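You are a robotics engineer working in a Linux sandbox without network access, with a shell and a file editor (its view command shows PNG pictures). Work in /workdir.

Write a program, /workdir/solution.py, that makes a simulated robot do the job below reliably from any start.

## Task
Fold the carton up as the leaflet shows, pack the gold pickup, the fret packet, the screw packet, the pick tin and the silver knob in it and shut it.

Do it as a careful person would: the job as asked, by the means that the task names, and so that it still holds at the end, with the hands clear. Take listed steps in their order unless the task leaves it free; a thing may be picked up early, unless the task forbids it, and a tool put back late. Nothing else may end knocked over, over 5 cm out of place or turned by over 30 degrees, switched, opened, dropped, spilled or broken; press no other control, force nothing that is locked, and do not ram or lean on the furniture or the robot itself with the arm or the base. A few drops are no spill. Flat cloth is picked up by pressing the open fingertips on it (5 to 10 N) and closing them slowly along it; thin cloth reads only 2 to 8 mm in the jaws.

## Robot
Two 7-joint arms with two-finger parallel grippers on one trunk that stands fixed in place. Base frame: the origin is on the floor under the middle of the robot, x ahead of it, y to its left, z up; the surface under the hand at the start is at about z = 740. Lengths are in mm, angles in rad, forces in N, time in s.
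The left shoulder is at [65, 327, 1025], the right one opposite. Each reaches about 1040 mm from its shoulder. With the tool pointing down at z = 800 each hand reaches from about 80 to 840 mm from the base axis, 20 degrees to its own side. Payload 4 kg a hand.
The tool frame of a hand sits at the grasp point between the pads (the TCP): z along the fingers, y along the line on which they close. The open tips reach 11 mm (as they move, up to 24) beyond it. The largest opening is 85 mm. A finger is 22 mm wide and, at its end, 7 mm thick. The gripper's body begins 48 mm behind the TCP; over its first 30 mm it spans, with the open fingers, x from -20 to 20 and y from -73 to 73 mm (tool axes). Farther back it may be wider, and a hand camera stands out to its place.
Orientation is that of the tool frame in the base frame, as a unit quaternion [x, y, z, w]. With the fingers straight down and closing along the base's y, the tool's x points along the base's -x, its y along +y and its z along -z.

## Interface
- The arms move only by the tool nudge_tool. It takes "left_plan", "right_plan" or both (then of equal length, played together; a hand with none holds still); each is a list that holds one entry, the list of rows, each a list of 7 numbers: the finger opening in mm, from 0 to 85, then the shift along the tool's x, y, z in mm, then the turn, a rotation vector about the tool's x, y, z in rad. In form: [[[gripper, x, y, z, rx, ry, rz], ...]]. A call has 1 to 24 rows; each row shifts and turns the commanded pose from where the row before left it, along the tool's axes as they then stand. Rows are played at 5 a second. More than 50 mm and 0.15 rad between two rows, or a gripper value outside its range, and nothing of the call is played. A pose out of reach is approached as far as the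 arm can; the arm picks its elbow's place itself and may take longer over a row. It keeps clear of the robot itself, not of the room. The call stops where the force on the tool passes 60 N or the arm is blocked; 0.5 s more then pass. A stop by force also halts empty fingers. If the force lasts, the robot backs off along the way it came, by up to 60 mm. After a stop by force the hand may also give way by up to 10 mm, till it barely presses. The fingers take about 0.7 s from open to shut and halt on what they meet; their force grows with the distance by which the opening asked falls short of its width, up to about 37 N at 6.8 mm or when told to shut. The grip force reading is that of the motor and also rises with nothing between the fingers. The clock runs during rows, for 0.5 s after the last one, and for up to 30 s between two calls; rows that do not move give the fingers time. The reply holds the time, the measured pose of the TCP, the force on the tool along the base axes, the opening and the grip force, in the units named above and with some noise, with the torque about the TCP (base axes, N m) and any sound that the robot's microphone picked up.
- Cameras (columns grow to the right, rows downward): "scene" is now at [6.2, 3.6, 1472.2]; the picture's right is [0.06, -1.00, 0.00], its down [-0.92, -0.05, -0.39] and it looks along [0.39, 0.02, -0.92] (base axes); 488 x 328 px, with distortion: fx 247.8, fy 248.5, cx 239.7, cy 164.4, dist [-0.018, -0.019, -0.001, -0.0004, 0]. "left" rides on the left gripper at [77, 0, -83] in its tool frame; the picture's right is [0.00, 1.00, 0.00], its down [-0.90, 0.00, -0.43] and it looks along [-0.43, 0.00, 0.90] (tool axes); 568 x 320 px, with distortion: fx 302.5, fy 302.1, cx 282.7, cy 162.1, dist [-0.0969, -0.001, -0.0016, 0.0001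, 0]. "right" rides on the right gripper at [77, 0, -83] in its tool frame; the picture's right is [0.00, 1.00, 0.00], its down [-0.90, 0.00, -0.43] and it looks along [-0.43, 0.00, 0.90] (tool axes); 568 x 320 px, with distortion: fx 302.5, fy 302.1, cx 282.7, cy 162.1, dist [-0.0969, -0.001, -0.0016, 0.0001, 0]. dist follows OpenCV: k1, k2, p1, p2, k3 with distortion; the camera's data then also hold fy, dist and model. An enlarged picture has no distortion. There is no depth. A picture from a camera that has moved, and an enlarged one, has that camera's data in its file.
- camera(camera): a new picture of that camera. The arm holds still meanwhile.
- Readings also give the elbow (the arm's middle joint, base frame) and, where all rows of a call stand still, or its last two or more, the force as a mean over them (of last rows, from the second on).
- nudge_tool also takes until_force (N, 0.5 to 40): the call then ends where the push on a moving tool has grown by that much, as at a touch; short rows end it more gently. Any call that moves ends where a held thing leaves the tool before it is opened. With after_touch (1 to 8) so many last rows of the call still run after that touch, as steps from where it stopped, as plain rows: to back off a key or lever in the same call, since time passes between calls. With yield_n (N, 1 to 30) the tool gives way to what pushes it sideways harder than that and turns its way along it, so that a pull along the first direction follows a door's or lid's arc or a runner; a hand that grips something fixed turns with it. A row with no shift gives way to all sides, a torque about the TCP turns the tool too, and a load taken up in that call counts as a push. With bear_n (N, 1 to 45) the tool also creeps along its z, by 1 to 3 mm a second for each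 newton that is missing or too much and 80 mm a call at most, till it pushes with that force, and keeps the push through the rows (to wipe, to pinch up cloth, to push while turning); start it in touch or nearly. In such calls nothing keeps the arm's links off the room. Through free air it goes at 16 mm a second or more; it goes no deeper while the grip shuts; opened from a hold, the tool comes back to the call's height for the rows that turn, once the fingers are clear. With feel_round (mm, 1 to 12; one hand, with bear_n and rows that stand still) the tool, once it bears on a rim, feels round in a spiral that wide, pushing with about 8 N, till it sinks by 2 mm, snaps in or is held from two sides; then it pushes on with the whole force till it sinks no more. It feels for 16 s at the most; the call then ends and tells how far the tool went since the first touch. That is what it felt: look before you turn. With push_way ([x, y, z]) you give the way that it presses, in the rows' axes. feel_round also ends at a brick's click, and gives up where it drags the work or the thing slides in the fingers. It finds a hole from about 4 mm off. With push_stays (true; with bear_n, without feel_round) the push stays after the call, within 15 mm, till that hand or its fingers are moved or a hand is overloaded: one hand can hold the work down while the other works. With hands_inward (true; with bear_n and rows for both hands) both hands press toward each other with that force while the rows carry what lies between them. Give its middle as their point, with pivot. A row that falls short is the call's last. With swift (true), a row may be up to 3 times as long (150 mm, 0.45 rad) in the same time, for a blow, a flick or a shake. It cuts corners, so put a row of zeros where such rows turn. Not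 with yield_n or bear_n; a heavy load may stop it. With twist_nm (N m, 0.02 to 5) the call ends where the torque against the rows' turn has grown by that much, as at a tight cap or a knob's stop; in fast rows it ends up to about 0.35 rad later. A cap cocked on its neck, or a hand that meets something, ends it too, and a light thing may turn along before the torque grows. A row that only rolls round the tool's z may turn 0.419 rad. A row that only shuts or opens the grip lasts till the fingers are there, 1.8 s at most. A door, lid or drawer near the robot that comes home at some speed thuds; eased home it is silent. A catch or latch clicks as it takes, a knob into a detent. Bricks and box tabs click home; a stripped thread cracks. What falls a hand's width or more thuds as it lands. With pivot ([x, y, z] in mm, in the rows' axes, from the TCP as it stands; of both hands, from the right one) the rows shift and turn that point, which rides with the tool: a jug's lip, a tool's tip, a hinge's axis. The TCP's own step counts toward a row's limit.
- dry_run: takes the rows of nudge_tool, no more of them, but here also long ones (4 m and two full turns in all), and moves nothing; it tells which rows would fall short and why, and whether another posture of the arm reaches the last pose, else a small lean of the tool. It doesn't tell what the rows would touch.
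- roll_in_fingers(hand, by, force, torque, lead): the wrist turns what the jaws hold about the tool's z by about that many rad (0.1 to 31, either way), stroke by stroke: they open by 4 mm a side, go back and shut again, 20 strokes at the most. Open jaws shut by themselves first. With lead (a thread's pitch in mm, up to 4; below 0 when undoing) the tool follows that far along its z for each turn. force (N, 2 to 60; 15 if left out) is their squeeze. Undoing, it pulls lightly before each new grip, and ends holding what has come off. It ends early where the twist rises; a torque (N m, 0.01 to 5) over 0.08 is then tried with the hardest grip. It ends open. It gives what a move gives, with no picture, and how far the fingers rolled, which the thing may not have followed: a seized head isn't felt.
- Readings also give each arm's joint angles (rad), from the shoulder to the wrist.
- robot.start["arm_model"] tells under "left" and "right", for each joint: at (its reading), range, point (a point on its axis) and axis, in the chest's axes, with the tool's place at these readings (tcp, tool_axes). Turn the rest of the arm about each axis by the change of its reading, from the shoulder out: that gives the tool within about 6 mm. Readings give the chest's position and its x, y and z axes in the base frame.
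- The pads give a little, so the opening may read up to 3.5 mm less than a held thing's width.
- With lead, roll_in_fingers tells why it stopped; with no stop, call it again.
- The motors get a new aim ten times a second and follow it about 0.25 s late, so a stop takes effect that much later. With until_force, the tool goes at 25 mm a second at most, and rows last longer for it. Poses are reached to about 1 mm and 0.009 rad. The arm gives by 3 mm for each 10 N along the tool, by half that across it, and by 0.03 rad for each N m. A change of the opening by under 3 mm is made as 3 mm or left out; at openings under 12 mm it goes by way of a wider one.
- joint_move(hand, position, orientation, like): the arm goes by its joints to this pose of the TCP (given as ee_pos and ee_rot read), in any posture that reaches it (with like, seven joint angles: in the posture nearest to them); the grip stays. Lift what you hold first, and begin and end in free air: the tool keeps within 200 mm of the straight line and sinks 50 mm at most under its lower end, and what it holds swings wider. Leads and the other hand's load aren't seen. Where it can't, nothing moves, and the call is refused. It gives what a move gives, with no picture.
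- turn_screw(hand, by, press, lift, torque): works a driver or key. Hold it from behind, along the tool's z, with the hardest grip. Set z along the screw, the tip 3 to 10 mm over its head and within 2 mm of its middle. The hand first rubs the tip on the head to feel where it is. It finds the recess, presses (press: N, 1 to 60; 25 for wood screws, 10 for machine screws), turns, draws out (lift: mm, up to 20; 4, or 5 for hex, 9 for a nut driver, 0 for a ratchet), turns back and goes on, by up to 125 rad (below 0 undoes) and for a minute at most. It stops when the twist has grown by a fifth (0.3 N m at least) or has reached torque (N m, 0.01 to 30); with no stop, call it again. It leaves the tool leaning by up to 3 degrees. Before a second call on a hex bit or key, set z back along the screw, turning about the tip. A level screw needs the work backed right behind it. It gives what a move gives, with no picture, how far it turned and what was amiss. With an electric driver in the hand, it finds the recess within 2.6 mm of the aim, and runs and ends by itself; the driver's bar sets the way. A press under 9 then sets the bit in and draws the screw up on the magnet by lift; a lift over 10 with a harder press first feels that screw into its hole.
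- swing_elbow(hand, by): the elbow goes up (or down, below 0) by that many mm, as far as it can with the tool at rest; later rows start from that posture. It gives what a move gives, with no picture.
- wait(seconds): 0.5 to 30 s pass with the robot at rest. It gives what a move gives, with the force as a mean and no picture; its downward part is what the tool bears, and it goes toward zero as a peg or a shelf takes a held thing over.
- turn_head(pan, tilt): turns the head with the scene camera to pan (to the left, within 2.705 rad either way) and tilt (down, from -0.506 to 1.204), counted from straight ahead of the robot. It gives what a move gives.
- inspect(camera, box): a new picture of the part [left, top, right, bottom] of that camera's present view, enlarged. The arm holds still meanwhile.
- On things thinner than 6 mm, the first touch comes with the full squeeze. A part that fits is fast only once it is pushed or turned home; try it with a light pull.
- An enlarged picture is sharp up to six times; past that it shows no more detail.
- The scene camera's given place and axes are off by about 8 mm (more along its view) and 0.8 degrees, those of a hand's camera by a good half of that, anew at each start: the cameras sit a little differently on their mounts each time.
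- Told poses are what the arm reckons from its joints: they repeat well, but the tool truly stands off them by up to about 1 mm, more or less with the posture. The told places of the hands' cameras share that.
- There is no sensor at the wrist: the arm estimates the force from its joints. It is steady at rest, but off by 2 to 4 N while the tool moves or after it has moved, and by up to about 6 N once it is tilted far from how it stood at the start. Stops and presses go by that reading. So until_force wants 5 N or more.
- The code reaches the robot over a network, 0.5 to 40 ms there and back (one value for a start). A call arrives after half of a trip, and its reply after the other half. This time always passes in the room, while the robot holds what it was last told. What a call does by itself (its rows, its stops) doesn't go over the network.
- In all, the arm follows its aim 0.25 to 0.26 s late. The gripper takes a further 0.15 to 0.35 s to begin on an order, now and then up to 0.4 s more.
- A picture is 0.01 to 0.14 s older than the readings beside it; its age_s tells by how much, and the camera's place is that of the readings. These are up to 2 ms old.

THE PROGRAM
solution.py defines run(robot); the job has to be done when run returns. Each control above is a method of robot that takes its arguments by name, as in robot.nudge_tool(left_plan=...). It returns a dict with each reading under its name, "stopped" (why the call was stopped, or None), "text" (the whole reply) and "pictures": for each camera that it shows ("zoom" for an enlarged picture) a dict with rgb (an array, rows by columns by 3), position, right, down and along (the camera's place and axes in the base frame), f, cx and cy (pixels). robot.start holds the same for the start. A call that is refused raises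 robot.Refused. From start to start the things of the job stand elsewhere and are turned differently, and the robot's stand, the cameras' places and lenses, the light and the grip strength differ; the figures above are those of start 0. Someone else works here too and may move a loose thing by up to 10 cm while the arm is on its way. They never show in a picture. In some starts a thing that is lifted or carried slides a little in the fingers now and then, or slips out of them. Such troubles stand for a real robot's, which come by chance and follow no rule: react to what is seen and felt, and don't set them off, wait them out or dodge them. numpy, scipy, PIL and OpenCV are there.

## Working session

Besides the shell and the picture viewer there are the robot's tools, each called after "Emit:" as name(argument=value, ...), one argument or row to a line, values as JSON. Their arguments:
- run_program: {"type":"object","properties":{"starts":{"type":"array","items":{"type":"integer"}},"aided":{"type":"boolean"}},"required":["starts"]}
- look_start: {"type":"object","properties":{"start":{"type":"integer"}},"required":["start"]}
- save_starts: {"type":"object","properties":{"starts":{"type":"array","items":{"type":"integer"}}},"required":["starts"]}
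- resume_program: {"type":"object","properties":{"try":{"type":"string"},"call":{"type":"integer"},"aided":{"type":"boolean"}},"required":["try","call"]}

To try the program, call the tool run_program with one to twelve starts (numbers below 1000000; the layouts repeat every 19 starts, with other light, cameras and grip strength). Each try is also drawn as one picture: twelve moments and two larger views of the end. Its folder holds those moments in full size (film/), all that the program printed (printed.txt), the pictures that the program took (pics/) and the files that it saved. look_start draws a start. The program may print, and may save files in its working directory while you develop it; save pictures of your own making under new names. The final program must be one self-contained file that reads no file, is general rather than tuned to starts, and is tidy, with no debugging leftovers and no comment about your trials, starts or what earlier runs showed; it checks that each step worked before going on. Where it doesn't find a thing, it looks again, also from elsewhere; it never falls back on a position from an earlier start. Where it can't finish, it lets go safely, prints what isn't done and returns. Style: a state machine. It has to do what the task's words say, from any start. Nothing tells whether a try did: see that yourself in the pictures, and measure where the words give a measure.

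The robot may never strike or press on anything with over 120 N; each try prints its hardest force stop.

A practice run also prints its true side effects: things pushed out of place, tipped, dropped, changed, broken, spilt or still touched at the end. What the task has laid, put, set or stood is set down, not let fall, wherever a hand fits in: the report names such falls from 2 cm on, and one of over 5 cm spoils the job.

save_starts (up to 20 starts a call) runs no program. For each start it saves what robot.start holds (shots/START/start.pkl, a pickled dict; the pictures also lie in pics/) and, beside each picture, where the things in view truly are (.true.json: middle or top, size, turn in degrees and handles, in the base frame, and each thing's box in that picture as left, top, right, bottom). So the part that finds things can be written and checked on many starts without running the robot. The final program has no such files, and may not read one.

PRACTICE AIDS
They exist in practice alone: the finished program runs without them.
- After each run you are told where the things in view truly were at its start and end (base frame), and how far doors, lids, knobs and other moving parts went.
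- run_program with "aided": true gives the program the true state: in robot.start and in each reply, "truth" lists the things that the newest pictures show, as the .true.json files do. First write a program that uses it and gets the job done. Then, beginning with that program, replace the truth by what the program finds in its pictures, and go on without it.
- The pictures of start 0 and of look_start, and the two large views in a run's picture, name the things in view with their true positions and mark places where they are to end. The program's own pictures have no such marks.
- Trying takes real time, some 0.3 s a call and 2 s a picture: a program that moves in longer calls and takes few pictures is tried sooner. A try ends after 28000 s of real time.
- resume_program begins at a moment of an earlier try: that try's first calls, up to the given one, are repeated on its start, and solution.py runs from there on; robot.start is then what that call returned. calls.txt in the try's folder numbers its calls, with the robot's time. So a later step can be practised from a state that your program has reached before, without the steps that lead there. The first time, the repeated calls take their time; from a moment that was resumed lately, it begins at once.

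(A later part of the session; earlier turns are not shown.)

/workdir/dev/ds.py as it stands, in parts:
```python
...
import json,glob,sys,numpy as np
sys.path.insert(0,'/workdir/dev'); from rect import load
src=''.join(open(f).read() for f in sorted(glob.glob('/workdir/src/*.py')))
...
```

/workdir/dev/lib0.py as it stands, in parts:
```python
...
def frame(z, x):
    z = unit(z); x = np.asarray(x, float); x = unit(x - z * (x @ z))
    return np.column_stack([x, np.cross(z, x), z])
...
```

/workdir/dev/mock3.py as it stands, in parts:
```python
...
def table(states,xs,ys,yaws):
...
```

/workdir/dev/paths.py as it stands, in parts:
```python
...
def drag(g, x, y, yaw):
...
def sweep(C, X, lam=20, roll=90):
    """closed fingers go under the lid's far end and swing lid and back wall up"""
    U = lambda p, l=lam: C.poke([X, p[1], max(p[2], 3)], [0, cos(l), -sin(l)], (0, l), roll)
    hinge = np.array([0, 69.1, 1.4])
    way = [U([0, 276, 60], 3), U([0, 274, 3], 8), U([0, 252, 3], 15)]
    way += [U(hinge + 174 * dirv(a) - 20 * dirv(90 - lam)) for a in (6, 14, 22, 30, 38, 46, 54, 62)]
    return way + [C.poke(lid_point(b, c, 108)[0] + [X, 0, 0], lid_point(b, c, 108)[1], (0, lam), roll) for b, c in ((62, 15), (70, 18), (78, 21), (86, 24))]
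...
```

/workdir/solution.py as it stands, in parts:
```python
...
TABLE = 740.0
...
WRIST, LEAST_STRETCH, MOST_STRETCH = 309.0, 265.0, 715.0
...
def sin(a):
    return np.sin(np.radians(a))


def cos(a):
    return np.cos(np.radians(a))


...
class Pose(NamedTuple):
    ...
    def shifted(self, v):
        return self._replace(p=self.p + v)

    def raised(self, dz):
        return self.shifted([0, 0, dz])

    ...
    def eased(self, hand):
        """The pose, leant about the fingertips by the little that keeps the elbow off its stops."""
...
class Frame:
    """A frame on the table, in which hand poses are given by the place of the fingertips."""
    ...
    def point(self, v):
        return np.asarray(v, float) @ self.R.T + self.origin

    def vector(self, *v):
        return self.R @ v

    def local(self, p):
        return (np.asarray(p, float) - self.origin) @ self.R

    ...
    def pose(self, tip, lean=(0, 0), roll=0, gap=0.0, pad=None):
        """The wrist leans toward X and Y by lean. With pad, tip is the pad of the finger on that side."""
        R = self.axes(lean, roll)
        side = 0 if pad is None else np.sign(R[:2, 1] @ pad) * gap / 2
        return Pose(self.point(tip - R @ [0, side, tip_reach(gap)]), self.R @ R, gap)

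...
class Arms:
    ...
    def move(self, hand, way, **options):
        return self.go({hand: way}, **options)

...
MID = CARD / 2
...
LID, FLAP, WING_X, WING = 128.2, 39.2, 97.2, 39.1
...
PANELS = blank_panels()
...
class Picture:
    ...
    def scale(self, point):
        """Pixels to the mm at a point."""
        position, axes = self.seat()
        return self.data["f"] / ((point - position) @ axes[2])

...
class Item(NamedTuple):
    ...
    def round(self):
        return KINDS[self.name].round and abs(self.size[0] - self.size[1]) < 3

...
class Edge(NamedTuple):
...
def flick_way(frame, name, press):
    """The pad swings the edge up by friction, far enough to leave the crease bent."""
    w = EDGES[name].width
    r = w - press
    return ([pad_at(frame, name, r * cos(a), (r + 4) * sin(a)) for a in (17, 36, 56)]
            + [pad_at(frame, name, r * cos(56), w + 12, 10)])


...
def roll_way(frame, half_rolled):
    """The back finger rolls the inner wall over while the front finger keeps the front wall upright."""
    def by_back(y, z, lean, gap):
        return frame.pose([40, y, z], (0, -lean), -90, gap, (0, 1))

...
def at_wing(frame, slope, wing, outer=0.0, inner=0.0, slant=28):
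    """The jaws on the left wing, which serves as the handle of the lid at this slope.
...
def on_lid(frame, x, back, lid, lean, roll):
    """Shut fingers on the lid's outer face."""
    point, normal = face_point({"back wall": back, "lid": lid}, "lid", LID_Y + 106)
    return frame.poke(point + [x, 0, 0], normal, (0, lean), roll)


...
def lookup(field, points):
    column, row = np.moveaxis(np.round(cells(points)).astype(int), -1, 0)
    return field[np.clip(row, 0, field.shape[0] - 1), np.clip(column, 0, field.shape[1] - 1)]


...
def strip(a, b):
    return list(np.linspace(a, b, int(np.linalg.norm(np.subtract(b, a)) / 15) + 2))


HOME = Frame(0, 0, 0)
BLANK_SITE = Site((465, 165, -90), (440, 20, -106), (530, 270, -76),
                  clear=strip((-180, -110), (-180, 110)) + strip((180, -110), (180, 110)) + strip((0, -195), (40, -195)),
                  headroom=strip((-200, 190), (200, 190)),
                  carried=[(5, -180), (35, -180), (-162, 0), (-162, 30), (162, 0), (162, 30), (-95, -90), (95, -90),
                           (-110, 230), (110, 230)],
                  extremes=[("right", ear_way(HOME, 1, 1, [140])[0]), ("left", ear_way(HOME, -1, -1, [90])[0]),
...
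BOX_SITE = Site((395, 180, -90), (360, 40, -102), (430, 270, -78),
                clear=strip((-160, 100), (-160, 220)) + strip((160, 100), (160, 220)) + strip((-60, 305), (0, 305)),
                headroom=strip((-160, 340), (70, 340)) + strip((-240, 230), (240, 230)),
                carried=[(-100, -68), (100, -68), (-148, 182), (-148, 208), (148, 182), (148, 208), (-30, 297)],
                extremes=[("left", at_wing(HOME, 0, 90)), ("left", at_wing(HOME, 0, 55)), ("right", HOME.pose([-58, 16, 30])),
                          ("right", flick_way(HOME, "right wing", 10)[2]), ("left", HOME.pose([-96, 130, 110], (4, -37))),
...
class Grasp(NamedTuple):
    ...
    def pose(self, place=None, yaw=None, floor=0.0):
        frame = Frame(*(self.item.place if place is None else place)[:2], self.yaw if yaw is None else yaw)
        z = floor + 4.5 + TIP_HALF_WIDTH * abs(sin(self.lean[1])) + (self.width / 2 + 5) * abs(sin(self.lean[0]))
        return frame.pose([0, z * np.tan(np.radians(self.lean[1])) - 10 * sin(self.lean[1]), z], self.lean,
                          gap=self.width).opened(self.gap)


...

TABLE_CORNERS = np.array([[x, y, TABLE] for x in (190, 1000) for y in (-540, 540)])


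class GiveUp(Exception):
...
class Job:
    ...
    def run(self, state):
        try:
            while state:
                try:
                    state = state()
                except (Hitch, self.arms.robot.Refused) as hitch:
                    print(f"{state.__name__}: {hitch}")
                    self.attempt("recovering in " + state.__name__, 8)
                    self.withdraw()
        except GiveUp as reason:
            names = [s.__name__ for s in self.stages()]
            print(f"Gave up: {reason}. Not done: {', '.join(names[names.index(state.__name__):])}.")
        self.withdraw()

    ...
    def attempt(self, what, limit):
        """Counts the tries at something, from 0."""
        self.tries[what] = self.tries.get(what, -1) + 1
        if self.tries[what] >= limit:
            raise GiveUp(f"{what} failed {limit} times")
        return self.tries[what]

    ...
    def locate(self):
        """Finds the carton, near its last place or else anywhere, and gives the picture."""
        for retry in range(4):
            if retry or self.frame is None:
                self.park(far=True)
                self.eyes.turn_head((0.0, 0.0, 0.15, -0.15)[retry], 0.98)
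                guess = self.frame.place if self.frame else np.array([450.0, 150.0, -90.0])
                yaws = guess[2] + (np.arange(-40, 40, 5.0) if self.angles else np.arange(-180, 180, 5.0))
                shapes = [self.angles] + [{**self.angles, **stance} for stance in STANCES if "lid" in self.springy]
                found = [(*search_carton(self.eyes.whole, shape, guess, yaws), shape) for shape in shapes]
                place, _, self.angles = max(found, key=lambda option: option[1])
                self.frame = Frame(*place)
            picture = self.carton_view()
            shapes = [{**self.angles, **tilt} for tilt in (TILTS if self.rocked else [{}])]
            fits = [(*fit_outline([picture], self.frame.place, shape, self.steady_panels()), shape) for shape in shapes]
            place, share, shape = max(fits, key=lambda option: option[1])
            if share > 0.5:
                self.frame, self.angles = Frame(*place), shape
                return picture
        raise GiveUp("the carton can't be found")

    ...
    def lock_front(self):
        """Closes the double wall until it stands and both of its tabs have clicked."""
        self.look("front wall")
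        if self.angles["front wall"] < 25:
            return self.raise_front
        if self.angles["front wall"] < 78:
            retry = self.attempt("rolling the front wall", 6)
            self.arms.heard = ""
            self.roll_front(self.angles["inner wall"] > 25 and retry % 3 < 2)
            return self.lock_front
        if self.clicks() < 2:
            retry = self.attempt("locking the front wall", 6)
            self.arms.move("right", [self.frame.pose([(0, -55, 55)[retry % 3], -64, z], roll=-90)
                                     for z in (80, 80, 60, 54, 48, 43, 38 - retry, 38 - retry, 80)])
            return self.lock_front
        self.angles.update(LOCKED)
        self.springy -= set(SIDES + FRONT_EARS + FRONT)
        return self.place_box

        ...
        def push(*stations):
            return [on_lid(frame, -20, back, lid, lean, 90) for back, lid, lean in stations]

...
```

```bash
cd /workdir; tail -n +3 $(ls -d runs/* | tail -1)/log.txt | grep -v post | cut -c1-150
```

```text
   fit [472.4 158.2 -88.2] share 0.98 err [-2.6 -0.8 -0.2] tilt 0 | IW=6 LBE=96 LFE=78 LS=79 RBE=95 RFE=78 RS=78 WT=26
      FW 51/51 WT 27/26 IW 6/6 
   pin 110 left (-3, 45) [-6.4  2.3 19. ] [ -7  77 -59  58  39  93 139] [ 464.  390. 1125.]
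   rolled 113 25.9 [ 2.9 -0.3 -2.1]
   STOP 114 _mv2:1972 < roll_front:1670 < _rf2:1998 < lock_front:1693 <  stopped in row 14 (right hand): the held thing left the tool; the commanded p
   force 121 _mv2:1972 < roll_front:1670 < _rf2:1998 < lock_front:1693 <  {'left': 38, 'right': 8}
   force 122 _mv2:1972 < roll_front:1671 < _rf2:1998 < lock_front:1693 <  {'left': 37, 'right': 7}
== lock_front call 125 t=301
   fit [465.9 156.7 -89.3] share 0.99 err [-3.1 -0.3  0.7] tilt 0 | IW=46 LBE=96 LFE=85 LS=87 RBE=95 RFE=84 RS=86 WT=49
      FW 51/51 WT 33/49 IW 70/46 
   pin 128 left (-3, 45) [-7.5  3.6 25.9] [ -7  77 -59  59  39  92 139] [ 464.  390. 1126.]
   rolled 131 25.5 [ 2.6 -0.8 -2.8]
   > 133 _mv2:1972 < roll_front:1670 < _rf2:1998 < lock_front:1693 <  heard: click, click
== lock_front call 137 t=333
   fit [463.7 156.7 -89.2] share 0.99 err [-3.3 -0.3  0.8] tilt 0 | IW=90 LBE=96 LFE=90 LS=89 RBE=95 RFE=90 RS=89 WT=89
      FW 90/89 WT 80/89 IW 100/90 
== place_box call 139 t=337
   peek 140 end IW=90 LBE=96 LFE=90 LS=89 RBE=95 RFE=90 RS=89 WT=89 [467.0, 157.0, 742.0] -90.0
```

```bash
cd /workdir; cat > tmp/e.py <<'EOF'
import sys; sys.path.insert(0,'/workdir/dev'); from ed import *
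sub('G', "                except (Hitch, self.arms.robot.Refused) as hitch:", "                except (Hitch, self.arms.robot.Refused, *FIT_ERRORS) as hitch:")
sub('G', """TABLE_CORNERS = np.array([[x, y, TABLE] for x in (190, 1000) for y in (-540, 540)])
""", """TABLE_CORNERS = np.array([[x, y, TABLE] for x in (190, 1000) for y in (-540, 540)])
FIT_ERRORS = (ValueError, IndexError, cv2.error)  # what a picture that shows too little leads to
""")
sub('G', "guess = self.frame.place if self.frame else np.array([450.0, 150.0, -90.0])", "guess = self.frame.place if self.frame else BLANK_SITE.ideal")
sub('G', """            retry = self.attempt("rolling the front wall", 6)
            self.arms.heard = ""
""", """            retry = self.attempt("rolling the front wall", 6)
            self.arms.heard = ""
""")
EOF
python tmp/e.py; cat build.sh; ./build.sh; python - <<'EOF'
import ast,re,collections
s=open('/workdir/solution.py').read(); t=ast.parse(s)
names=collections.Counter(re.findall(r"[A-Za-z_]\w*",s))
defs=[n.name for n in ast.walk(t) if isinstance(n,(ast.FunctionDef,ast.ClassDef))]+[n.id for n in ast.walk(t) if isinstance(n,ast.Name) and isinstance(n.ctx,ast.Store)]+[n.attr for n in ast.walk(t) if isinstance(n,ast.Attribute) and isinstance(n.ctx,ast.Store)]
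print("used once:",sorted({d for d in defs if names[d]<2}))
L=s.splitlines(); print(len(L),"lines; over 120:",sum(len(l)>120 for l in L),"max",max(map(len,L)))
print([l for l in L if re.search(r"\b(open|print|pickle|truth|start \d|trial|debug|TODO)\b",l)])
EOF
grep -n "#" solution.py | grep -v "# ---" | cut -c1-170
```

```text
#!/bin/bash
cd /workdir; cat src/*.py "$@" > solution.py; python -m py_compile solution.py && wc -l solution.py
1840 solution.py
used once: []
1840 lines; over 120: 17 max 130
['        values = [score(trial) for trial in trials]', '                    print(f"{state.__name__}: {hitch}")', '            print(f"Gave up: {reason}. Not done: {\', \'.join(names[names.index(state.__name__):])}.")', "        # A wall that hasn't locked springs open and would hang in narrow jaws."]
20:TRUNK, UPPER_ARM = 210.0, 190.0  # how far a wrist keeps from the robot's axis and from the other shoulder
140:    # Turns are spread about the middle of each wrist's range, so that they never cross its ends.
336:# A tone is log(green / red) and log(green / blue), counted from those of the table.
606:# The least and the greatest tone of each colour.
673:        # Unlike the other small parts, the dome has a highlight, no hole and no dark skirt. In the box it mirrors card.
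830:    # The finger goes down past the inner wall's edge and draws that in, where it has the longest lever.
947:# The hand as balls: x, y, z and radius in the tool's axes, those of a finger counted from its pad's end.
1163:# The ways in which a panel, with those that hang on it, may stand when nothing holds it.
1173:# The ways in which the carton may rest once the back wall has been raised: on its base, or rocked onto its lid.
1179:FIT_ERRORS = (ValueError, IndexError, cv2.error)  # what a picture that shows too little leads to
1222:    # -- getting out of the way and looking
1366:    # -- handling the card
1497:    # -- handling the things to pack
1517:                return grasp  # The carton hides it from here, but it has just been seen again from farther off.
1597:    # -- the states
1677:        # A wall that hasn't locked springs open and would hang in narrow jaws.
1725:        # The wing is opened on the way, which keeps the wrist off the shoulder.
1743:            # A flap that is only half folded springs against the front wall and so keeps the lid shut.
1807:        # The right finger keeps the box from sliding while the left one brings the lid over.
1817:        # The right finger takes the lid over by its flap, so that the left hand can go astride the hinge.
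1822:        # The flap is bent in behind the front wall and the lid is lowered onto it.
```

```bash
cd /workdir; awk 'length>120 {print FILENAME":"FNR": "$0}' src/*.py
```

```text
src/a_base.py:97:         now, then = np.arccos(np.clip((length ** 2 + span ** 2 - np.square([stretch, wanted])) / (2 * length * span), -1, 1))
src/c_vision.py:163:                                / p.scale(frame.origin) + v[9] for p, (points, pixels, normals, _) in zip(pictures, marks)])
src/d_items.py:75:         return (body[inside] + 0.2 * own[inside]).sum() / max(inside.sum(), 1) + 0.3 * body[inside].sum() / (body.sum() + 1)
src/e_moves.py:117:     return way + [by_back(y, z, 0, y + 71) for y, z in ((-39, 24), (-37, 16), (-37, 5), (-37, 5), (-42, 5), (-47, 5), (-47, 5))]
src/e_moves.py:135:     flat = [-WING_X - 16, 186, MID + (inner - outer) / 2] + np.array([[0, 0, 0], [-cos(slant), sin(slant), 0], [0, 0, 1]])
src/f_plan.py:84:                   clear=strip((-180, -110), (-180, 110)) + strip((180, -110), (180, 110)) + strip((0, -195), (40, -195)),
src/f_plan.py:94:                 extremes=[("left", at_wing(HOME, 0, 90)), ("left", at_wing(HOME, 0, 55)), ("right", HOME.pose([-58, 16, 30])),
src/f_plan.py:95:                           ("right", flick_way(HOME, "right wing", 10)[2]), ("left", HOME.pose([-96, 130, 110], (4, -37))),
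src/f_plan.py:193:     drag = np.array([np.linalg.norm(np.subtract(*placed(places, panel.outline)), axis=1).mean() for panel in PANELS.values()])
src/f_plan.py:197:         lack[hand] = np.clip([stretch - 640, LEAST_STRETCH + 20 - stretch, 290 - at[..., 0], 25 - lookup(table.edge, at),
src/f_plan.py:201:     cost = (drag[:, None] + drag) / (drive[:, None] + drive + 1e-6) + (lack["left"][:, None] + lack["right"] + 3 * crowding) / 300
src/g_job.py:495:         """Squeezes the double wall shut at its foot. Its creases yield slowly, and rising eases the tabs off the base."""
src/g_job.py:566:         arms.move("left", arc_way(frame, "left wing", [30, 45]) + [at_wing(frame, 0, 55, 0, 30, slant) for slant in (10, 28)])
src/g_job.py:570:         arms.move("right", [arms.aim["right"].raised(20), arms.aim["right"].raised(100).shifted(frame.vector(40, 0, 0))])
src/g_job.py:615:         beside = grasp.pose(self.frame.point([max(190, self.frame.local(self.arms.aim["right"].p)[0]), -10, 0]), yaw, 65)
src/g_job.py:640:             self.arms.move("left", [on_lid(self.frame, -20, 90, a, 0, 90) for a in (50, lid - 10, lid, 88, 93, 93, 50)], step=15)
src/g_job.py:661:         arms.move("left", sweep[1:] + push((62, 12, 25), (75, 16, 25), (88, 22, 28), (90, 33, 30), (90, 43, 30)), step=25)
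```

```bash
cd /workdir; cp solution.py tmp/before.py; cat > tmp/e.py <<'EOF'
import sys; sys.path.insert(0,'/workdir/dev'); from ed import *
sub('A', """        now, then = np.arccos(np.clip((length ** 2 + span ** 2 - np.square([stretch, wanted])) / (2 * length * span), -1, 1))
""", """        cosines = (length ** 2 + span ** 2 - np.square([stretch, wanted])) / (2 * length * span)
        now, then = np.arccos(np.clip(cosines, -1, 1))
""")
sub('C', """                               / p.scale(frame.origin) + v[9] for p, (points, pixels, normals, _) in zip(pictures, marks)])
""", """                               / p.scale(frame.origin) + v[9]
                               for p, (points, pixels, normals, _) in zip(pictures, marks)])
""")
sub('D', """        return (body[inside] + 0.2 * own[inside]).sum() / max(inside.sum(), 1) + 0.3 * body[inside].sum() / (body.sum() + 1)
""", """        filled = (body[inside] + 0.2 * own[inside]).sum() / max(inside.sum(), 1)
        return filled + 0.3 * body[inside].sum() / (body.sum() + 1)
""")
sub('E', """    return way + [by_back(y, z, 0, y + 71) for y, z in ((-39, 24), (-37, 16), (-37, 5), (-37, 5), (-42, 5), (-47, 5), (-47, 5))]
""", """    return way + [by_back(y, z, 0, y + 71)
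                  for y, z in ((-39, 24), (-37, 16), (-37, 5), (-37, 5), (-42, 5), (-47, 5), (-47, 5))]
""")
sub('E', """    flat = [-WING_X - 16, 186, MID + (inner - outer) / 2] + np.array([[0, 0, 0], [-cos(slant), sin(slant), 0], [0, 0, 1]])
""", """    middle = np.array([-WING_X - 16, 186, MID + (inner - outer) / 2])
    flat = middle + [[0, 0, 0], [-cos(slant), sin(slant), 0], [0, 0, 1]]
""")
sub('F', """ + strip((180, -110), (180, 110)) + strip((0, -195), (40, -195)),
""", """ + strip((180, -110), (180, 110))
                  + strip((0, -195), (40, -195)),
""")
sub('F', """("left", at_wing(HOME, 0, 55)), ("right", HOME.pose([-58, 16, 30])),
                          ("right", flick_way(HOME, "right wing", 10)[2]), ("left", HOME.pose([-96, 130, 110], (4, -37))),
""", """("left", at_wing(HOME, 0, 55)),
                          ("right", HOME.pose([-58, 16, 30])), ("right", flick_way(HOME, "right wing", 10)[2]),
                          ("left", HOME.pose([-96, 130, 110], (4, -37))),
""")
sub('F', """, axis=1).mean() for panel in PANELS.values()])
""", """, axis=1).mean()
                     for panel in PANELS.values()])
""")
sub('F', """        lack[hand] = np.clip([stretch - 640, LEAST_STRETCH + 20 - stretch, 290 - at[..., 0], 25 - lookup(table.edge, at),
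                              110 - lookup(table.tall, at), 0.2 * (stretch - 450)], 0, None).max(1).sum(0)
""", """        lacks = [stretch - 640, LEAST_STRETCH + 20 - stretch, 290 - at[..., 0], 25 - lookup(table.edge, at),
                 110 - lookup(table.tall, at), 0.2 * (stretch - 450)]
        lack[hand] = np.clip(lacks, 0, None).max(1).sum(0)
""")
sub('F', """    cost = (drag[:, None] + drag) / (drive[:, None] + drive + 1e-6) + (lack["left"][:, None] + lack["right"] + 3 * crowding) / 300
""", """    cost = (drag[:, None] + drag) / (drive[:, None] + drive + 1e-6)
    cost += (lack["left"][:, None] + lack["right"] + 3 * crowding) / 300
""")
sub('G', "Squeezes the double wall shut at its foot. Its creases yield slowly, and rising eases the tabs off the base.", "Squeezes the double wall shut at its foot. The jaws rise and rock, so that the tabs slide on the base.")
sub('G', """[30, 45]) + [at_wing(frame, 0, 55, 0, 30, slant) for slant in (10, 28)])
""", """[30, 45])
                  + [at_wing(frame, 0, 55, 0, 30, slant) for slant in (10, 28)])
""")
sub('G', """        arms.move("right", [arms.aim["right"].raised(20), arms.aim["right"].raised(100).shifted(frame.vector(40, 0, 0))])
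""", """        arms.move("right", [arms.aim["right"].shifted(frame.vector(x, 0, z)) for x, z in ((0, 20), (40, 100))])
""")
sub('G', """        beside = grasp.pose(self.frame.point([max(190, self.frame.local(self.arms.aim["right"].p)[0]), -10, 0]), yaw, 65)
""", """        aside = max(190, self.frame.local(self.arms.aim["right"].p)[0])
        beside = grasp.pose(self.frame.point([aside, -10, 0]), yaw, 65)
""")
sub('G', """            self.arms.move("left", [on_lid(self.frame, -20, 90, a, 0, 90) for a in (50, lid - 10, lid, 88, 93, 93, 50)], step=15)
""", """            press = [on_lid(self.frame, -20, 90, a, 0, 90) for a in (50, lid - 10, lid, 88, 93, 93, 50)]
            self.arms.move("left", press, step=15)
""")
sub('G', """        arms.move("left", sweep[1:] + push((62, 12, 25), (75, 16, 25), (88, 22, 28), (90, 33, 30), (90, 43, 30)), step=25)
""", """        over = push((62, 12, 25), (75, 16, 25), (88, 22, 28), (90, 33, 30), (90, 43, 30))
        arms.move("left", sweep[1:] + over, step=25)
""")
EOF
python tmp/e.py; ./build.sh; awk 'length>120' solution.py | wc -l; python -c "
import importlib.util as u,numpy as np
def L(p):
    s=u.spec_from_file_location('m',p); m=u.module_from_spec(s); s.loader.exec_module(m); return m
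a,b=L('tmp/before.py'),L('solution.py')
for m in (a,b): print(m.at_wing(m.HOME,30,55,3,8).p.round(3), [p.p.round(1).tolist() for h,p in m.BOX_SITE.extremes][2:4], len(m.BLANK_SITE.clear), m.Frame(200,-250).pose([0,0,200]).eased('right').p.round(2), len(m.roll_way(m.HOME,True)))
"; mkdir -p bak/src6; cp src/*.py bak/src6/; cp solution.py bak/sol086.py
```

```text
1854 solution.py
0
[-116.77   164.172  833.595] [[-58.0, 16.0, 794.4], [98.2, 195.0, 792.7]] 36 [ 200.  -250.   964.4] 27
[-116.77   164.172  833.595] [[-58.0, 16.0, 794.4], [98.2, 195.0, 792.7]] 36 [ 200.  -250.   964.4] 27
```

Emit:
run_program(
  starts=[304,305,306,307,308,309,310,311,312,313,315,319],
  aided=false,
)

```text
start 304: the program ran to its end; ended at 816 s after 368 calls; force stops 0; side effects: none; picture: runs/086_start304/film.png
truly, at the start (base frame, mm): carton middle [385.0, 260.0, 741.0], turned -110.0 degrees; gold pickup middle [607.0, -21.0, 751.0], turned 160.0 degrees; carton inside top [387.0, 259.0, 743.0], turned -110.0 degrees; fret packet middle [343.0, -54.0, 749.0], turned -101.0 degrees; screw packet middle [458.0, -96.0, 750.0], turned 148.0 degrees; pick tin middle [441.0, 31.0, 748.0], turned -151.0 degrees; silver knob middle [373.0, 57.0, 750.0], turned -70.0 degrees; thumbwheel post middle [490.0, -244.0, 760.0], turned -90.0 degrees; carton back wall middle [472.0, 228.0, 741.0], turned to -0.0 degrees (shut 90.0, open 0.0); carton left back ear middle [515.0, 345.0, 741.0], turned to 0.0 degrees (shut 90.0, open 0.0); amber volume knob middle [420.0, -225.0, 748.0], turned -90.0 degrees; carton left side middle [428.0, 377.0, 741.0], turned to 0.0 degrees (shut 90.0, open 0.0); carton right lid wing middle [517.0, 89.0, 741.0], turned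 to 0.0 degrees (shut 90.0, open 0.0); thumbwheel post middle [490.0, -288.0, 760.0], turned -90.0 degrees; carton lid middle [554.0, 197.0, 741.0], turned to -0.0 degrees (shut 90.0, open 0.0); carton left lid wing middle [597.0, 304.0, 741.0], turned to 0.0 degrees (shut 90.0, open 0.0)
truly, at the end (base frame, mm): carton middle [392.0, 191.0, 741.0], turned -87.0 degrees; gold pickup middle [406.0, 248.0, 754.0], turned -87.0 degrees; carton inside top [394.0, 191.0, 743.0], turned -87.0 degrees; fret packet middle [403.0, 193.0, 752.0], turned 2.0 degrees; screw packet middle [370.0, 133.0, 753.0], turned -177.0 degrees; pick tin middle [423.0, 136.0, 751.0], turned -138.0 degrees; silver knob middle [356.0, 240.0, 753.0], turned -50.0 degrees; carton left lid wing middle [392.0, 285.0, 771.0], turned to 97.6 degrees (shut 90.0, open 0.0); carton left side middle [388.0, 292.0, 765.0], turned to 89.7 degrees (shut 90.0, open 0.0); carton right lid wing middle [401.0, 95.0, 771.0], turned to 94.9 degrees (shut 90.0, open 0.0); carton right side middle [397.0, 89.0, 765.0], turned to 89.1 degrees (shut 90.0, open 0.0); carton left back ear middle [455.0, 269.0, 765.0], turned to 90.0 degrees (shut 90.0, open 0.0); carton left front ear middle [323.0, 260.0, 765.0], turned to 89.6 degrees (shut 90.0, open 0.0); amber volume knob middle [420.0, -225.0, 748.0], turned -90.0 degrees; carton right front ear middle [330.0, 115.0, 765.0], turned to 89.6 degrees (shut 90.0, open 0.0); carton right back ear middle [461.0, 118.0, 765.0], turned to 90.3 degrees (shut 90.0, open 0.0)
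truly, parts that move: carton back wall turns from 90 (shut) to 0 (open) degrees: -0 at the start, -0.1 to 90.7 on the way, 87.4 at the end; carton left back ear turns from 90 (shut) to 0 (open) degrees: 0 at the start, -27.8 to 160.9 on the way, 90 at the end; carton left side turns from 90 (shut) to 0 (open) degrees: 0 at the start, 0 to 146 on the way, 89.7 at the end; carton right lid wing turns from 90 (shut) to 0 (open) degrees: 0 at the start, 0 to 158.7 on the way, 94.9 at the end; carton lid turns from 90 (shut) to 0 (open) degrees: -0 at the start, -3.4 to 92.4 on the way, 92.4 at the end; carton left lid wing turns from 90 (shut) to 0 (open) degrees: 0 at the start, 0 to 164.7 on the way, 97.6 at the end; carton left front ear turns from 90 (shut) to 0 (open) degrees: -0 at the start, -27.8 to 151.7 on the way, 89.6 at the end; carton right back ear turns from 90 (shut) to 0 (open) degrees: 0 at the start, -22 to 162.8 on the way, 90.3 at the end
place_blank: the pick tin isn't in the jaws

start 305: the program ran to its end; ended at 795 s after 348 calls; force stops 0; side effects: none; picture: runs/086_start305/film.png
truly, at the start (base frame, mm): carton middle [463.0, 108.0, 741.0], turned -71.0 degrees; gold pickup middle [594.0, -141.0, 751.0], turned -159.0 degrees; carton inside top [465.0, 108.0, 743.0], turned -71.0 degrees; fret packet middle [710.0, -81.0, 749.0], turned -155.0 degrees; screw packet middle [805.0, -185.0, 750.0], turned -13.0 degrees; pick tin middle [838.0, 70.0, 748.0], turned 38.0 degrees; silver knob middle [731.0, -167.0, 750.0], turned 85.0 degrees; carton left back ear middle [509.0, 256.0, 741.0], turned to 0.0 degrees (shut 90.0, open 0.0); carton left side middle [422.0, 226.0, 741.0], turned to 0.0 degrees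 (shut 90.0, open 0.0); carton back wall middle [551.0, 138.0, 741.0], turned to -0.0 degrees (shut 90.0, open 0.0); carton left lid wing middle [598.0, 276.0, 741.0], turned to 0.0 degrees (shut 90.0, open 0.0); carton right front ear middle [415.0, -42.0, 741.0], turned to -0.0 degrees (shut 90.0, open 0.0); carton lid middle [633.0, 167.0, 741.0], turned to -0.0 degrees (shut 90.0, open 0.0); carton left front ear middle [332.0, 194.0, 741.0], turned to -0.0 degrees (shut 90.0, open 0.0); carton right side middle [505.0, -10.0, 741.0], turned to 0.0 degrees (shut 90.0, open 0.0); carton front wall middle [376.0, 77.0, 741.0], turned to -0.0 degrees (shut 90.0, open 0.0)
truly, at the end (base frame, mm): carton middle [400.0, 172.0, 741.0], turned -90.0 degrees; gold pickup middle [421.0, 231.0, 754.0], turned -89.0 degrees; carton inside top [402.0, 173.0, 743.0], turned -90.0 degrees; fret packet middle [414.0, 176.0, 752.0], turned 0.0 degrees; screw packet middle [376.0, 117.0, 753.0], turned 1.0 degrees; pick tin middle [429.0, 117.0, 751.0], turned 54.0 degrees; silver knob middle [366.0, 224.0, 753.0], turned 100.0 degrees; carton left lid wing middle [403.0, 268.0, 772.0], turned to 94.6 degrees (shut 90.0, open 0.0); carton left side middle [399.0, 274.0, 765.0], turned to 88.9 degrees (shut 90.0, open 0.0); carton right lid wing middle [404.0, 77.0, 772.0], turned to 95.3 degrees (shut 90.0, open 0.0); carton right side middle [401.0, 71.0, 765.0], turned to 88.9 degrees (shut 90.0, open 0.0); carton left back ear middle [463.0, 248.0, 765.0], turned to 94.5 degrees (shut 90.0, open 0.0); care case middle [407.0, 583.0, 756.0], turned -45.0 degrees; carton right back ear middle [465.0, 97.0, 765.0], turned to 93.4 degrees (shut 90.0, open 0.0); carton right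 front ear middle [335.0, 99.0, 766.0], turned to 89.6 degrees (shut 90.0, open 0.0); carton lid middle [407.0, 173.0, 790.0], turned to 91.0 degrees (shut 90.0, open 0.0)
truly, parts that move: carton left back ear turns from 90 (shut) to 0 (open) degrees: 0 at the start, -25.8 to 163.5 on the way, 94.5 at the end; carton left side turns from 90 (shut) to 0 (open) degrees: 0 at the start, 0 to 145.3 on the way, 88.9 at the end; carton back wall turns from 90 (shut) to 0 (open) degrees: -0 at the start, -0.1 to 90.7 on the way, 88.5 at the end; carton left lid wing turns from 90 (shut) to 0 (open) degrees: 0 at the start, 0 to 160.9 on the way, 94.6 at the end; carton right front ear turns from 90 (shut) to 0 (open) degrees: -0 at the start, -23.4 to 152.1 on the way, 89.6 at the end; carton lid turns from 90 (shut) to 0 (open) degrees: -0 at the start, -1.3 to 91 on the way, 91 at the end; carton left front ear turns from 90 (shut) to 0 (open) degrees: -0 at the start, -25.8 to 152.4 on the way, 89.6 at the end; carton right side turns from 90 (shut) to 0 (open) degrees: 0 at the start, 0 to 144.5 on the way, 88.9 at the end

start 306: the program ran to its end; ended at 796 s after 348 calls; force stops 0; side effects: none; picture: runs/086_start306/film.png
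truly, at the start (base frame, mm): carton middle [456.0, 233.0, 741.0], turned -109.0 degrees; gold pickup middle [430.0, -17.0, 751.0], turned 126.0 degrees; carton inside top [457.0, 232.0, 743.0], turned -109.0 degrees; fret packet middle [524.0, -113.0, 749.0], turned 138.0 degrees; screw packet middle [408.0, -131.0, 750.0], turned -11.0 degrees; pick tin middle [524.0, -31.0, 748.0], turned -155.0 degrees; silver knob middle [319.0, -71.0, 750.0], turned 30.0 degrees; carton left side middle [496.0, 351.0, 741.0], turned to 0.0 degrees (shut 90.0, open 0.0); carton left back ear middle [583.0, 321.0, 741.0], turned to 0.0 degrees (shut 90.0, open 0.0); carton left front ear middle [406.0, 382.0, 741.0], turned to -0.0 degrees (shut 90.0, open 0.0); carton back wall middle [543.0, 203.0, 741.0], turned to -0.0 degrees (shut 90.0, open 0.0); carton left lid wing middle [666.0, 282.0, 741.0], turned to 0.0 degrees (shut 90.0, open 0.0); carton front wall middle [368.0, 263.0, 741.0], turned to -0.0 degrees (shut 90.0, open 0.0); carton wall top middle [342.0, 272.0, 741.0], turned to -0.0 degrees (shut 90.0, open 0.0); carton lid middle [626.0, 174.0, 741.0], turned to -0.0 degrees (shut 90.0, open 0.0); carton inner wall middle [317.0, 280.0, 741.0], turned to -0.0 degrees (shut 90.0, open 0.0)
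truly, at the end (base frame, mm): carton middle [386.0, 182.0, 741.0], turned -90.0 degrees; gold pickup middle [403.0, 239.0, 754.0], turned -90.0 degrees; carton inside top [388.0, 182.0, 743.0], turned -90.0 degrees; pick tin middle [413.0, 127.0, 751.0], turned -140.0 degrees; carton left lid wing middle [390.0, 276.0, 770.0], turned to 98.5 degrees (shut 90.0, open 0.0); carton left side middle [386.0, 283.0, 765.0], turned to 89.2 degrees (shut 90.0, open 0.0); carton right side middle [386.0, 80.0, 765.0], turned to 89.2 degrees (shut 90.0, open 0.0); carton right lid wing middle [391.0, 86.0, 770.0], turned to 95.6 degrees (shut 90.0, open 0.0); carton left back ear middle [450.0, 257.0, 765.0], turned to 92.2 degrees (shut 90.0, open 0.0); carton left front ear middle [320.0, 254.0, 765.0], turned to 89.6 degrees (shut 90.0, open 0.0); carton right back ear middle [451.0, 107.0, 765.0], turned to 92.1 degrees (shut 90.0, open 0.0); carton right front ear middle [320.0, 109.0, 765.0], turned to 89.6 degrees (shut 90.0, open 0.0); carton lid middle [393.0, 182.0, 788.0], turned to 92.9 degrees (shut 90.0, open 0.0); amber volume knob middle [370.0, -275.0, 748.0], turned -90.0 degrees; carton wall top middle [320.0, 181.0, 789.0], turned to 86.8 degrees (shut 90.0, open 0.0); thumbwheel post middle [440.0, -294.0, 760.0], turned -90.0 degrees
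truly, parts that move: carton left side turns from 90 (shut) to 0 (open) degrees: 0 at the start, 0 to 145.8 on the way, 89.2 at the end; carton left back ear turns from 90 (shut) to 0 (open) degrees: 0 at the start, -27.2 to 161.3 on the way, 92.2 at the end; carton left front ear turns from 90 (shut) to 0 (open) degrees: -0 at the start, -27.2 to 143.6 on the way, 89.6 at the end; carton back wall turns from 90 (shut) to 0 (open) degrees: -0 at the start, -0.1 to 90.7 on the way, 88.2 at the end; carton left lid wing turns from 90 (shut) to 0 (open) degrees: 0 at the start, 0 to 164.7 on the way, 98.5 at the end; carton front wall turns from 90 (shut) to 0 (open) degrees: -0 at the start, -0.1 to 95.1 on the way, 89.4 at the end; carton wall top turns from 90 (shut) to 0 (open) degrees: -0 at the start, -0 to 89 on the way, 86.8 at the end; carton lid turns from 90 (shut) to 0 (open) degrees: -0 at the start, -1.6 to 92.9 on the way, 92.9 at the end

start 307: the program ran to its end; ended at 734 s after 338 calls; force stops 0; side effects: none; picture: runs/086_start307/film.png
truly, at the start (base frame, mm): carton middle [487.0, 126.0, 741.0], turned -64.0 degrees; gold pickup middle [289.0, -108.0, 751.0], turned -29.0 degrees; carton inside top [489.0, 127.0, 743.0], turned -64.0 degrees; fret packet middle [292.0, -292.0, 749.0], turned 114.0 degrees; screw packet middle [385.0, -201.0, 750.0], turned -35.0 degrees; pick tin middle [497.0, -210.0, 748.0], turned 114.0 degrees; silver knob middle [556.0, -63.0, 750.0], turned -17.0 degrees; thumbwheel post middle [440.0, -444.0, 760.0], turned -90.0 degrees; amber volume knob middle [370.0, -425.0, 748.0], turned -90.0 degrees; carton front wall middle [404.0, 86.0, 741.0], turned to -0.0 degrees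 (shut 90.0, open 0.0); carton wall top middle [380.0, 74.0, 741.0], turned to -0.0 degrees (shut 90.0, open 0.0); thumbwheel post middle [440.0, -488.0, 760.0], turned -90.0 degrees; carton inner wall middle [356.0, 63.0, 741.0], turned to 0.0 degrees (shut 90.0, open 0.0); carton right side middle [542.0, 14.0, 741.0], turned to 0.0 degrees (shut 90.0, open 0.0); black tone knob middle [370.0, -481.0, 748.0], turned -90.0 degrees; carton right front ear middle [456.0, -27.0, 741.0], turned to -0.0 degrees (shut 90.0, open 0.0)
truly, at the end (base frame, mm): carton middle [399.0, 179.0, 741.0], turned -88.0 degrees; carton inside top [400.0, 179.0, 743.0], turned -88.0 degrees; screw packet middle [377.0, 123.0, 753.0], turned 2.0 degrees; pick tin middle [428.0, 125.0, 751.0], turned 130.0 degrees; silver knob middle [364.0, 229.0, 753.0], turned 1.0 degrees; carton left lid wing middle [399.0, 274.0, 771.0], turned to 95.1 degrees (shut 90.0, open 0.0); carton left side middle [395.0, 280.0, 765.0], turned to 89.1 degrees (shut 90.0, open 0.0); carton right lid wing middle [406.0, 84.0, 771.0], turned to 96.3 degrees (shut 90.0, open 0.0); carton right side middle [402.0, 77.0, 765.0], turned to 89.1 degrees (shut 90.0, open 0.0); carton left back ear middle [460.0, 256.0, 765.0], turned to 92.4 degrees (shut 90.0, open 0.0); carton left front ear middle [330.0, 249.0, 765.0], turned to 89.6 degrees (shut 90.0, open 0.0); carton right front ear middle [335.0, 103.0, 765.0], turned to 89.6 degrees (shut 90.0, open 0.0); carton right back ear middle [466.0, 106.0, 765.0], turned to 92.5 degrees (shut 90.0, open 0.0); carton lid middle [405.0, 179.0, 789.0], turned to 91.9 degrees (shut 90.0, open 0.0); carton wall top middle [333.0, 176.0, 789.0], turned to 86.4 degrees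 (shut 90.0, open 0.0); carton lid flap middle [341.0, 176.0, 770.0], turned to 87.7 degrees (shut 90.0, open 0.0)
truly, parts that move: carton front wall turns from 90 (shut) to 0 (open) degrees: -0 at the start, -0.1 to 94.5 on the way, 89.4 at the end; carton wall top turns from 90 (shut) to 0 (open) degrees: -0 at the start, -0 to 88.7 on the way, 86.4 at the end; carton inner wall turns from 90 (shut) to 0 (open) degrees: 0 at the start, 0 to 120.3 on the way, 92.7 at the end; carton right side turns from 90 (shut) to 0 (open) degrees: 0 at the start, 0 to 144.8 on the way, 89.1 at the end; carton right front ear turns from 90 (shut) to 0 (open) degrees: -0 at the start, -24.2 to 151.4 on the way, 89.6 at the end; carton left front ear turns from 90 (shut) to 0 (open) degrees: -0 at the start, -27.3 to 152.6 on the way, 89.6 at the end; carton left side turns from 90 (shut) to 0 (open) degrees: 0 at the start, 0 to 145.9 on the way, 89.1 at the end; carton back wall turns from 90 (shut) to 0 (open) degrees: -0 at the start, -0.1 to 90.7 on the way, 87.9 at the end
pack: the pick tin isn't in the jaws

start 308: the program ran to its end; ended at 921 s after 419 calls; force stops 0; side effects: none; picture: runs/086_start308/film.png
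truly, at the start (base frame, mm): carton middle [620.0, 238.0, 741.0], turned -166.0 degrees; gold pickup middle [837.0, 38.0, 751.0], turned 25.0 degrees; carton inside top [620.0, 237.0, 743.0], turned -166.0 degrees; fret packet middle [737.0, -211.0, 749.0], turned -107.0 degrees; screw packet middle [570.0, -92.0, 750.0], turned 135.0 degrees; pick tin middle [823.0, -101.0, 748.0], turned -120.0 degrees; silver knob middle [619.0, -148.0, 750.0], turned -55.0 degrees; carton right side middle [498.0, 208.0, 741.0], turned to 0.0 degrees (shut 90.0, open 0.0); carton right front ear middle [476.0, 300.0, 741.0], turned to -0.0 degrees (shut 90.0, open 0.0); carton right back ear middle [521.0, 119.0, 741.0], turned to 0.0 degrees (shut 90.0, open 0.0); carton front wall middle [597.0, 328.0, 741.0], turned to -0.0 degrees (shut 90.0, open 0.0); carton back wall middle [642.0, 148.0, 741.0], turned to -0.0 degrees (shut 90.0, open 0.0); carton wall top middle [591.0, 354.0, 741.0], turned to -0.0 degrees (shut 90.0, open 0.0); carton inner wall middle [585.0, 380.0, 741.0], turned to 0.0 degrees (shut 90.0, open 0.0); carton right lid wing middle [553.0, 33.0, 741.0], turned to 0.0 degrees (shut 90.0, open 0.0); carton lid middle [663.0, 63.0, 741.0], turned to -0.0 degrees (shut 90.0, open 0.0)
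truly, at the end (base frame, mm): carton middle [392.0, 172.0, 741.0], turned -91.0 degrees; gold pickup middle [410.0, 229.0, 754.0], turned 89.0 degrees; carton inside top [394.0, 172.0, 743.0], turned -91.0 degrees; fret packet middle [405.0, 175.0, 752.0], turned -1.0 degrees; screw packet middle [368.0, 116.0, 753.0], turned 179.0 degrees; pick tin middle [420.0, 115.0, 751.0], turned -103.0 degrees; silver knob middle [359.0, 224.0, 753.0], turned -43.0 degrees; carton left lid wing middle [397.0, 267.0, 771.0], turned to 97.2 degrees (shut 90.0, open 0.0); carton left side middle [393.0, 274.0, 765.0], turned to 89.9 degrees (shut 90.0, open 0.0); carton right lid wing middle [395.0, 76.0, 771.0], turned to 93.5 degrees (shut 90.0, open 0.0); carton right side middle [391.0, 70.0, 765.0], turned to 89.2 degrees (shut 90.0, open 0.0); carton left back ear middle [458.0, 246.0, 765.0], turned to 92.2 degrees (shut 90.0, open 0.0); carton left front ear middle [327.0, 245.0, 765.0], turned to 89.6 degrees (shut 90.0, open 0.0); care case middle [407.0, 583.0, 756.0], turned -45.0 degrees; carton right back ear middle [456.0, 96.0, 765.0], turned to 91.8 degrees (shut 90.0, open 0.0); carton right front ear middle [325.0, 100.0, 765.0], turned to 89.6 degrees (shut 90.0, open 0.0)
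truly, parts that move: carton right side turns from 90 (shut) to 0 (open) degrees: 0 at the start, 0 to 143.7 on the way, 89.2 at the end; carton right front ear turns from 90 (shut) to 0 (open) degrees: -0 at the start, -21.4 to 152 on the way, 89.6 at the end; carton right back ear turns from 90 (shut) to 0 (open) degrees: 0 at the start, -21.4 to 162.7 on the way, 91.8 at the end; carton front wall turns from 90 (shut) to 0 (open) degrees: -0 at the start, -0.1 to 95.4 on the way, 89.4 at the end; carton back wall turns from 90 (shut) to 0 (open) degrees: -0 at the start, -0.1 to 90.7 on the way, 87.6 at the end; carton wall top turns from 90 (shut) to 0 (open) degrees: -0 at the start, -0.1 to 97.1 on the way, 88.1 at the end; carton inner wall turns from 90 (shut) to 0 (open) degrees: 0 at the start, 0 to 109.1 on the way, 91 at the end; carton right lid wing turns from 90 (shut) to 0 (open) degrees: 0 at the start, 0 to 156.5 on the way, 93.5 at the end
pack: stopped in row 3 (right hand): the held thing left the tool
pack: stopped in row 3 (right hand): the held thing left the tool

start 309: the program ran to its end; ended at 904 s after 404 calls; force stops 0; side effects: none; picture: runs/086_start309/film.png
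truly, at the start (base frame, mm): carton middle [376.0, 245.0, 741.0], turned -118.0 degrees; gold pickup middle [333.0, 66.0, 751.0], turned -108.0 degrees; carton inside top [378.0, 244.0, 743.0], turned -118.0 degrees; fret packet middle [429.0, 9.0, 749.0], turned 30.0 degrees; screw packet middle [511.0, -142.0, 750.0], turned -62.0 degrees; pick tin middle [386.0, -67.0, 748.0], turned 120.0 degrees; silver knob middle [494.0, -22.0, 750.0], turned 71.0 degrees; box leaflet middle [779.0, -86.0, 873.0], turned -93.0 degrees; carton left back ear middle [516.0, 313.0, 741.0], turned to 0.0 degrees (shut 90.0, open 0.0); carton left side middle [435.0, 356.0, 741.0], turned to 0.0 degrees (shut 90.0, open 0.0); carton right lid wing middle [485.0, 58.0, 741.0], turned to 0.0 degrees (shut 90.0, open 0.0); thumbwheel post middle [440.0, -294.0, 760.0], turned -90.0 degrees; carton left lid wing middle [592.0, 261.0, 741.0], turned to 0.0 degrees (shut 90.0, open 0.0); carton left front ear middle [350.0, 400.0, 741.0], turned to -0.0 degrees (shut 90.0, open 0.0); carton right back ear middle [400.0, 91.0, 741.0], turned to 0.0 degrees (shut 90.0, open 0.0); carton lid flap middle [610.0, 123.0, 741.0], turned to 0.0 degrees (shut 90.0, open 0.0)
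truly, at the end (base frame, mm): carton middle [397.0, 215.0, 741.0], turned -87.0 degrees; carton inside top [398.0, 215.0, 743.0], turned -87.0 degrees; fret packet middle [408.0, 218.0, 752.0], turned -176.0 degrees; screw packet middle [376.0, 156.0, 753.0], turned 4.0 degrees; carton left lid wing middle [395.0, 310.0, 772.0], turned to 94.7 degrees (shut 90.0, open 0.0); carton left side middle [390.0, 316.0, 765.0], turned to 89.8 degrees (shut 90.0, open 0.0); carton left back ear middle [458.0, 294.0, 765.0], turned to 89.4 degrees (shut 90.0, open 0.0); carton right side middle [403.0, 113.0, 765.0], turned to 89.1 degrees (shut 90.0, open 0.0); carton right lid wing middle [406.0, 120.0, 772.0], turned to 95.0 degrees (shut 90.0, open 0.0); carton lid middle [404.0, 215.0, 789.0], turned to 92.0 degrees (shut 90.0, open 0.0); carton right front ear middle [335.0, 138.0, 765.0], turned to 89.6 degrees (shut 90.0, open 0.0); amber volume knob middle [370.0, -275.0, 748.0], turned -90.0 degrees; carton wall top middle [331.0, 211.0, 789.0], turned to 87.5 degrees (shut 90.0, open 0.0); carton right back ear middle [467.0, 144.0, 765.0], turned to 89.4 degrees (shut 90.0, open 0.0); thumbwheel post middle [440.0, -294.0, 760.0], turned -90.0 degrees; carton back wall middle [467.0, 219.0, 765.0], turned to 87.3 degrees (shut 90.0, open 0.0)
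truly, parts that move: carton left back ear turns from 90 (shut) to 0 (open) degrees: 0 at the start, -27.9 to 162.9 on the way, 89.4 at the end; carton left side turns from 90 (shut) to 0 (open) degrees: 0 at the start, 0 to 146.5 on the way, 89.8 at the end; carton right lid wing turns from 90 (shut) to 0 (open) degrees: 0 at the start, 0 to 159.6 on the way, 95 at the end; carton left lid wing turns from 90 (shut) to 0 (open) degrees: 0 at the start, 0 to 160.4 on the way, 94.7 at the end; carton left front ear turns from 90 (shut) to 0 (open) degrees: -0 at the start, -27.9 to 150.9 on the way, 89.6 at the end; carton right back ear turns from 90 (shut) to 0 (open) degrees: 0 at the start, -18.6 to 161.5 on the way, 89.4 at the end; carton lid flap turns from 90 (shut) to 0 (open) degrees: 0 at the start, 0 to 105.9 on the way, 87.5 at the end; carton inner wall turns from 90 (shut) to 0 (open) degrees: -0 at the start, -0 to 109.5 on the way, 91.6 at the end
place_blank: the gold pickup isn't in the jaws
pack: stopped in row 3 (right hand): the held thing left the tool

start 310: the program ran to its end; ended at 800 s after 367 calls; force stops 0; side effects: none; picture: runs/086_start310/film.png
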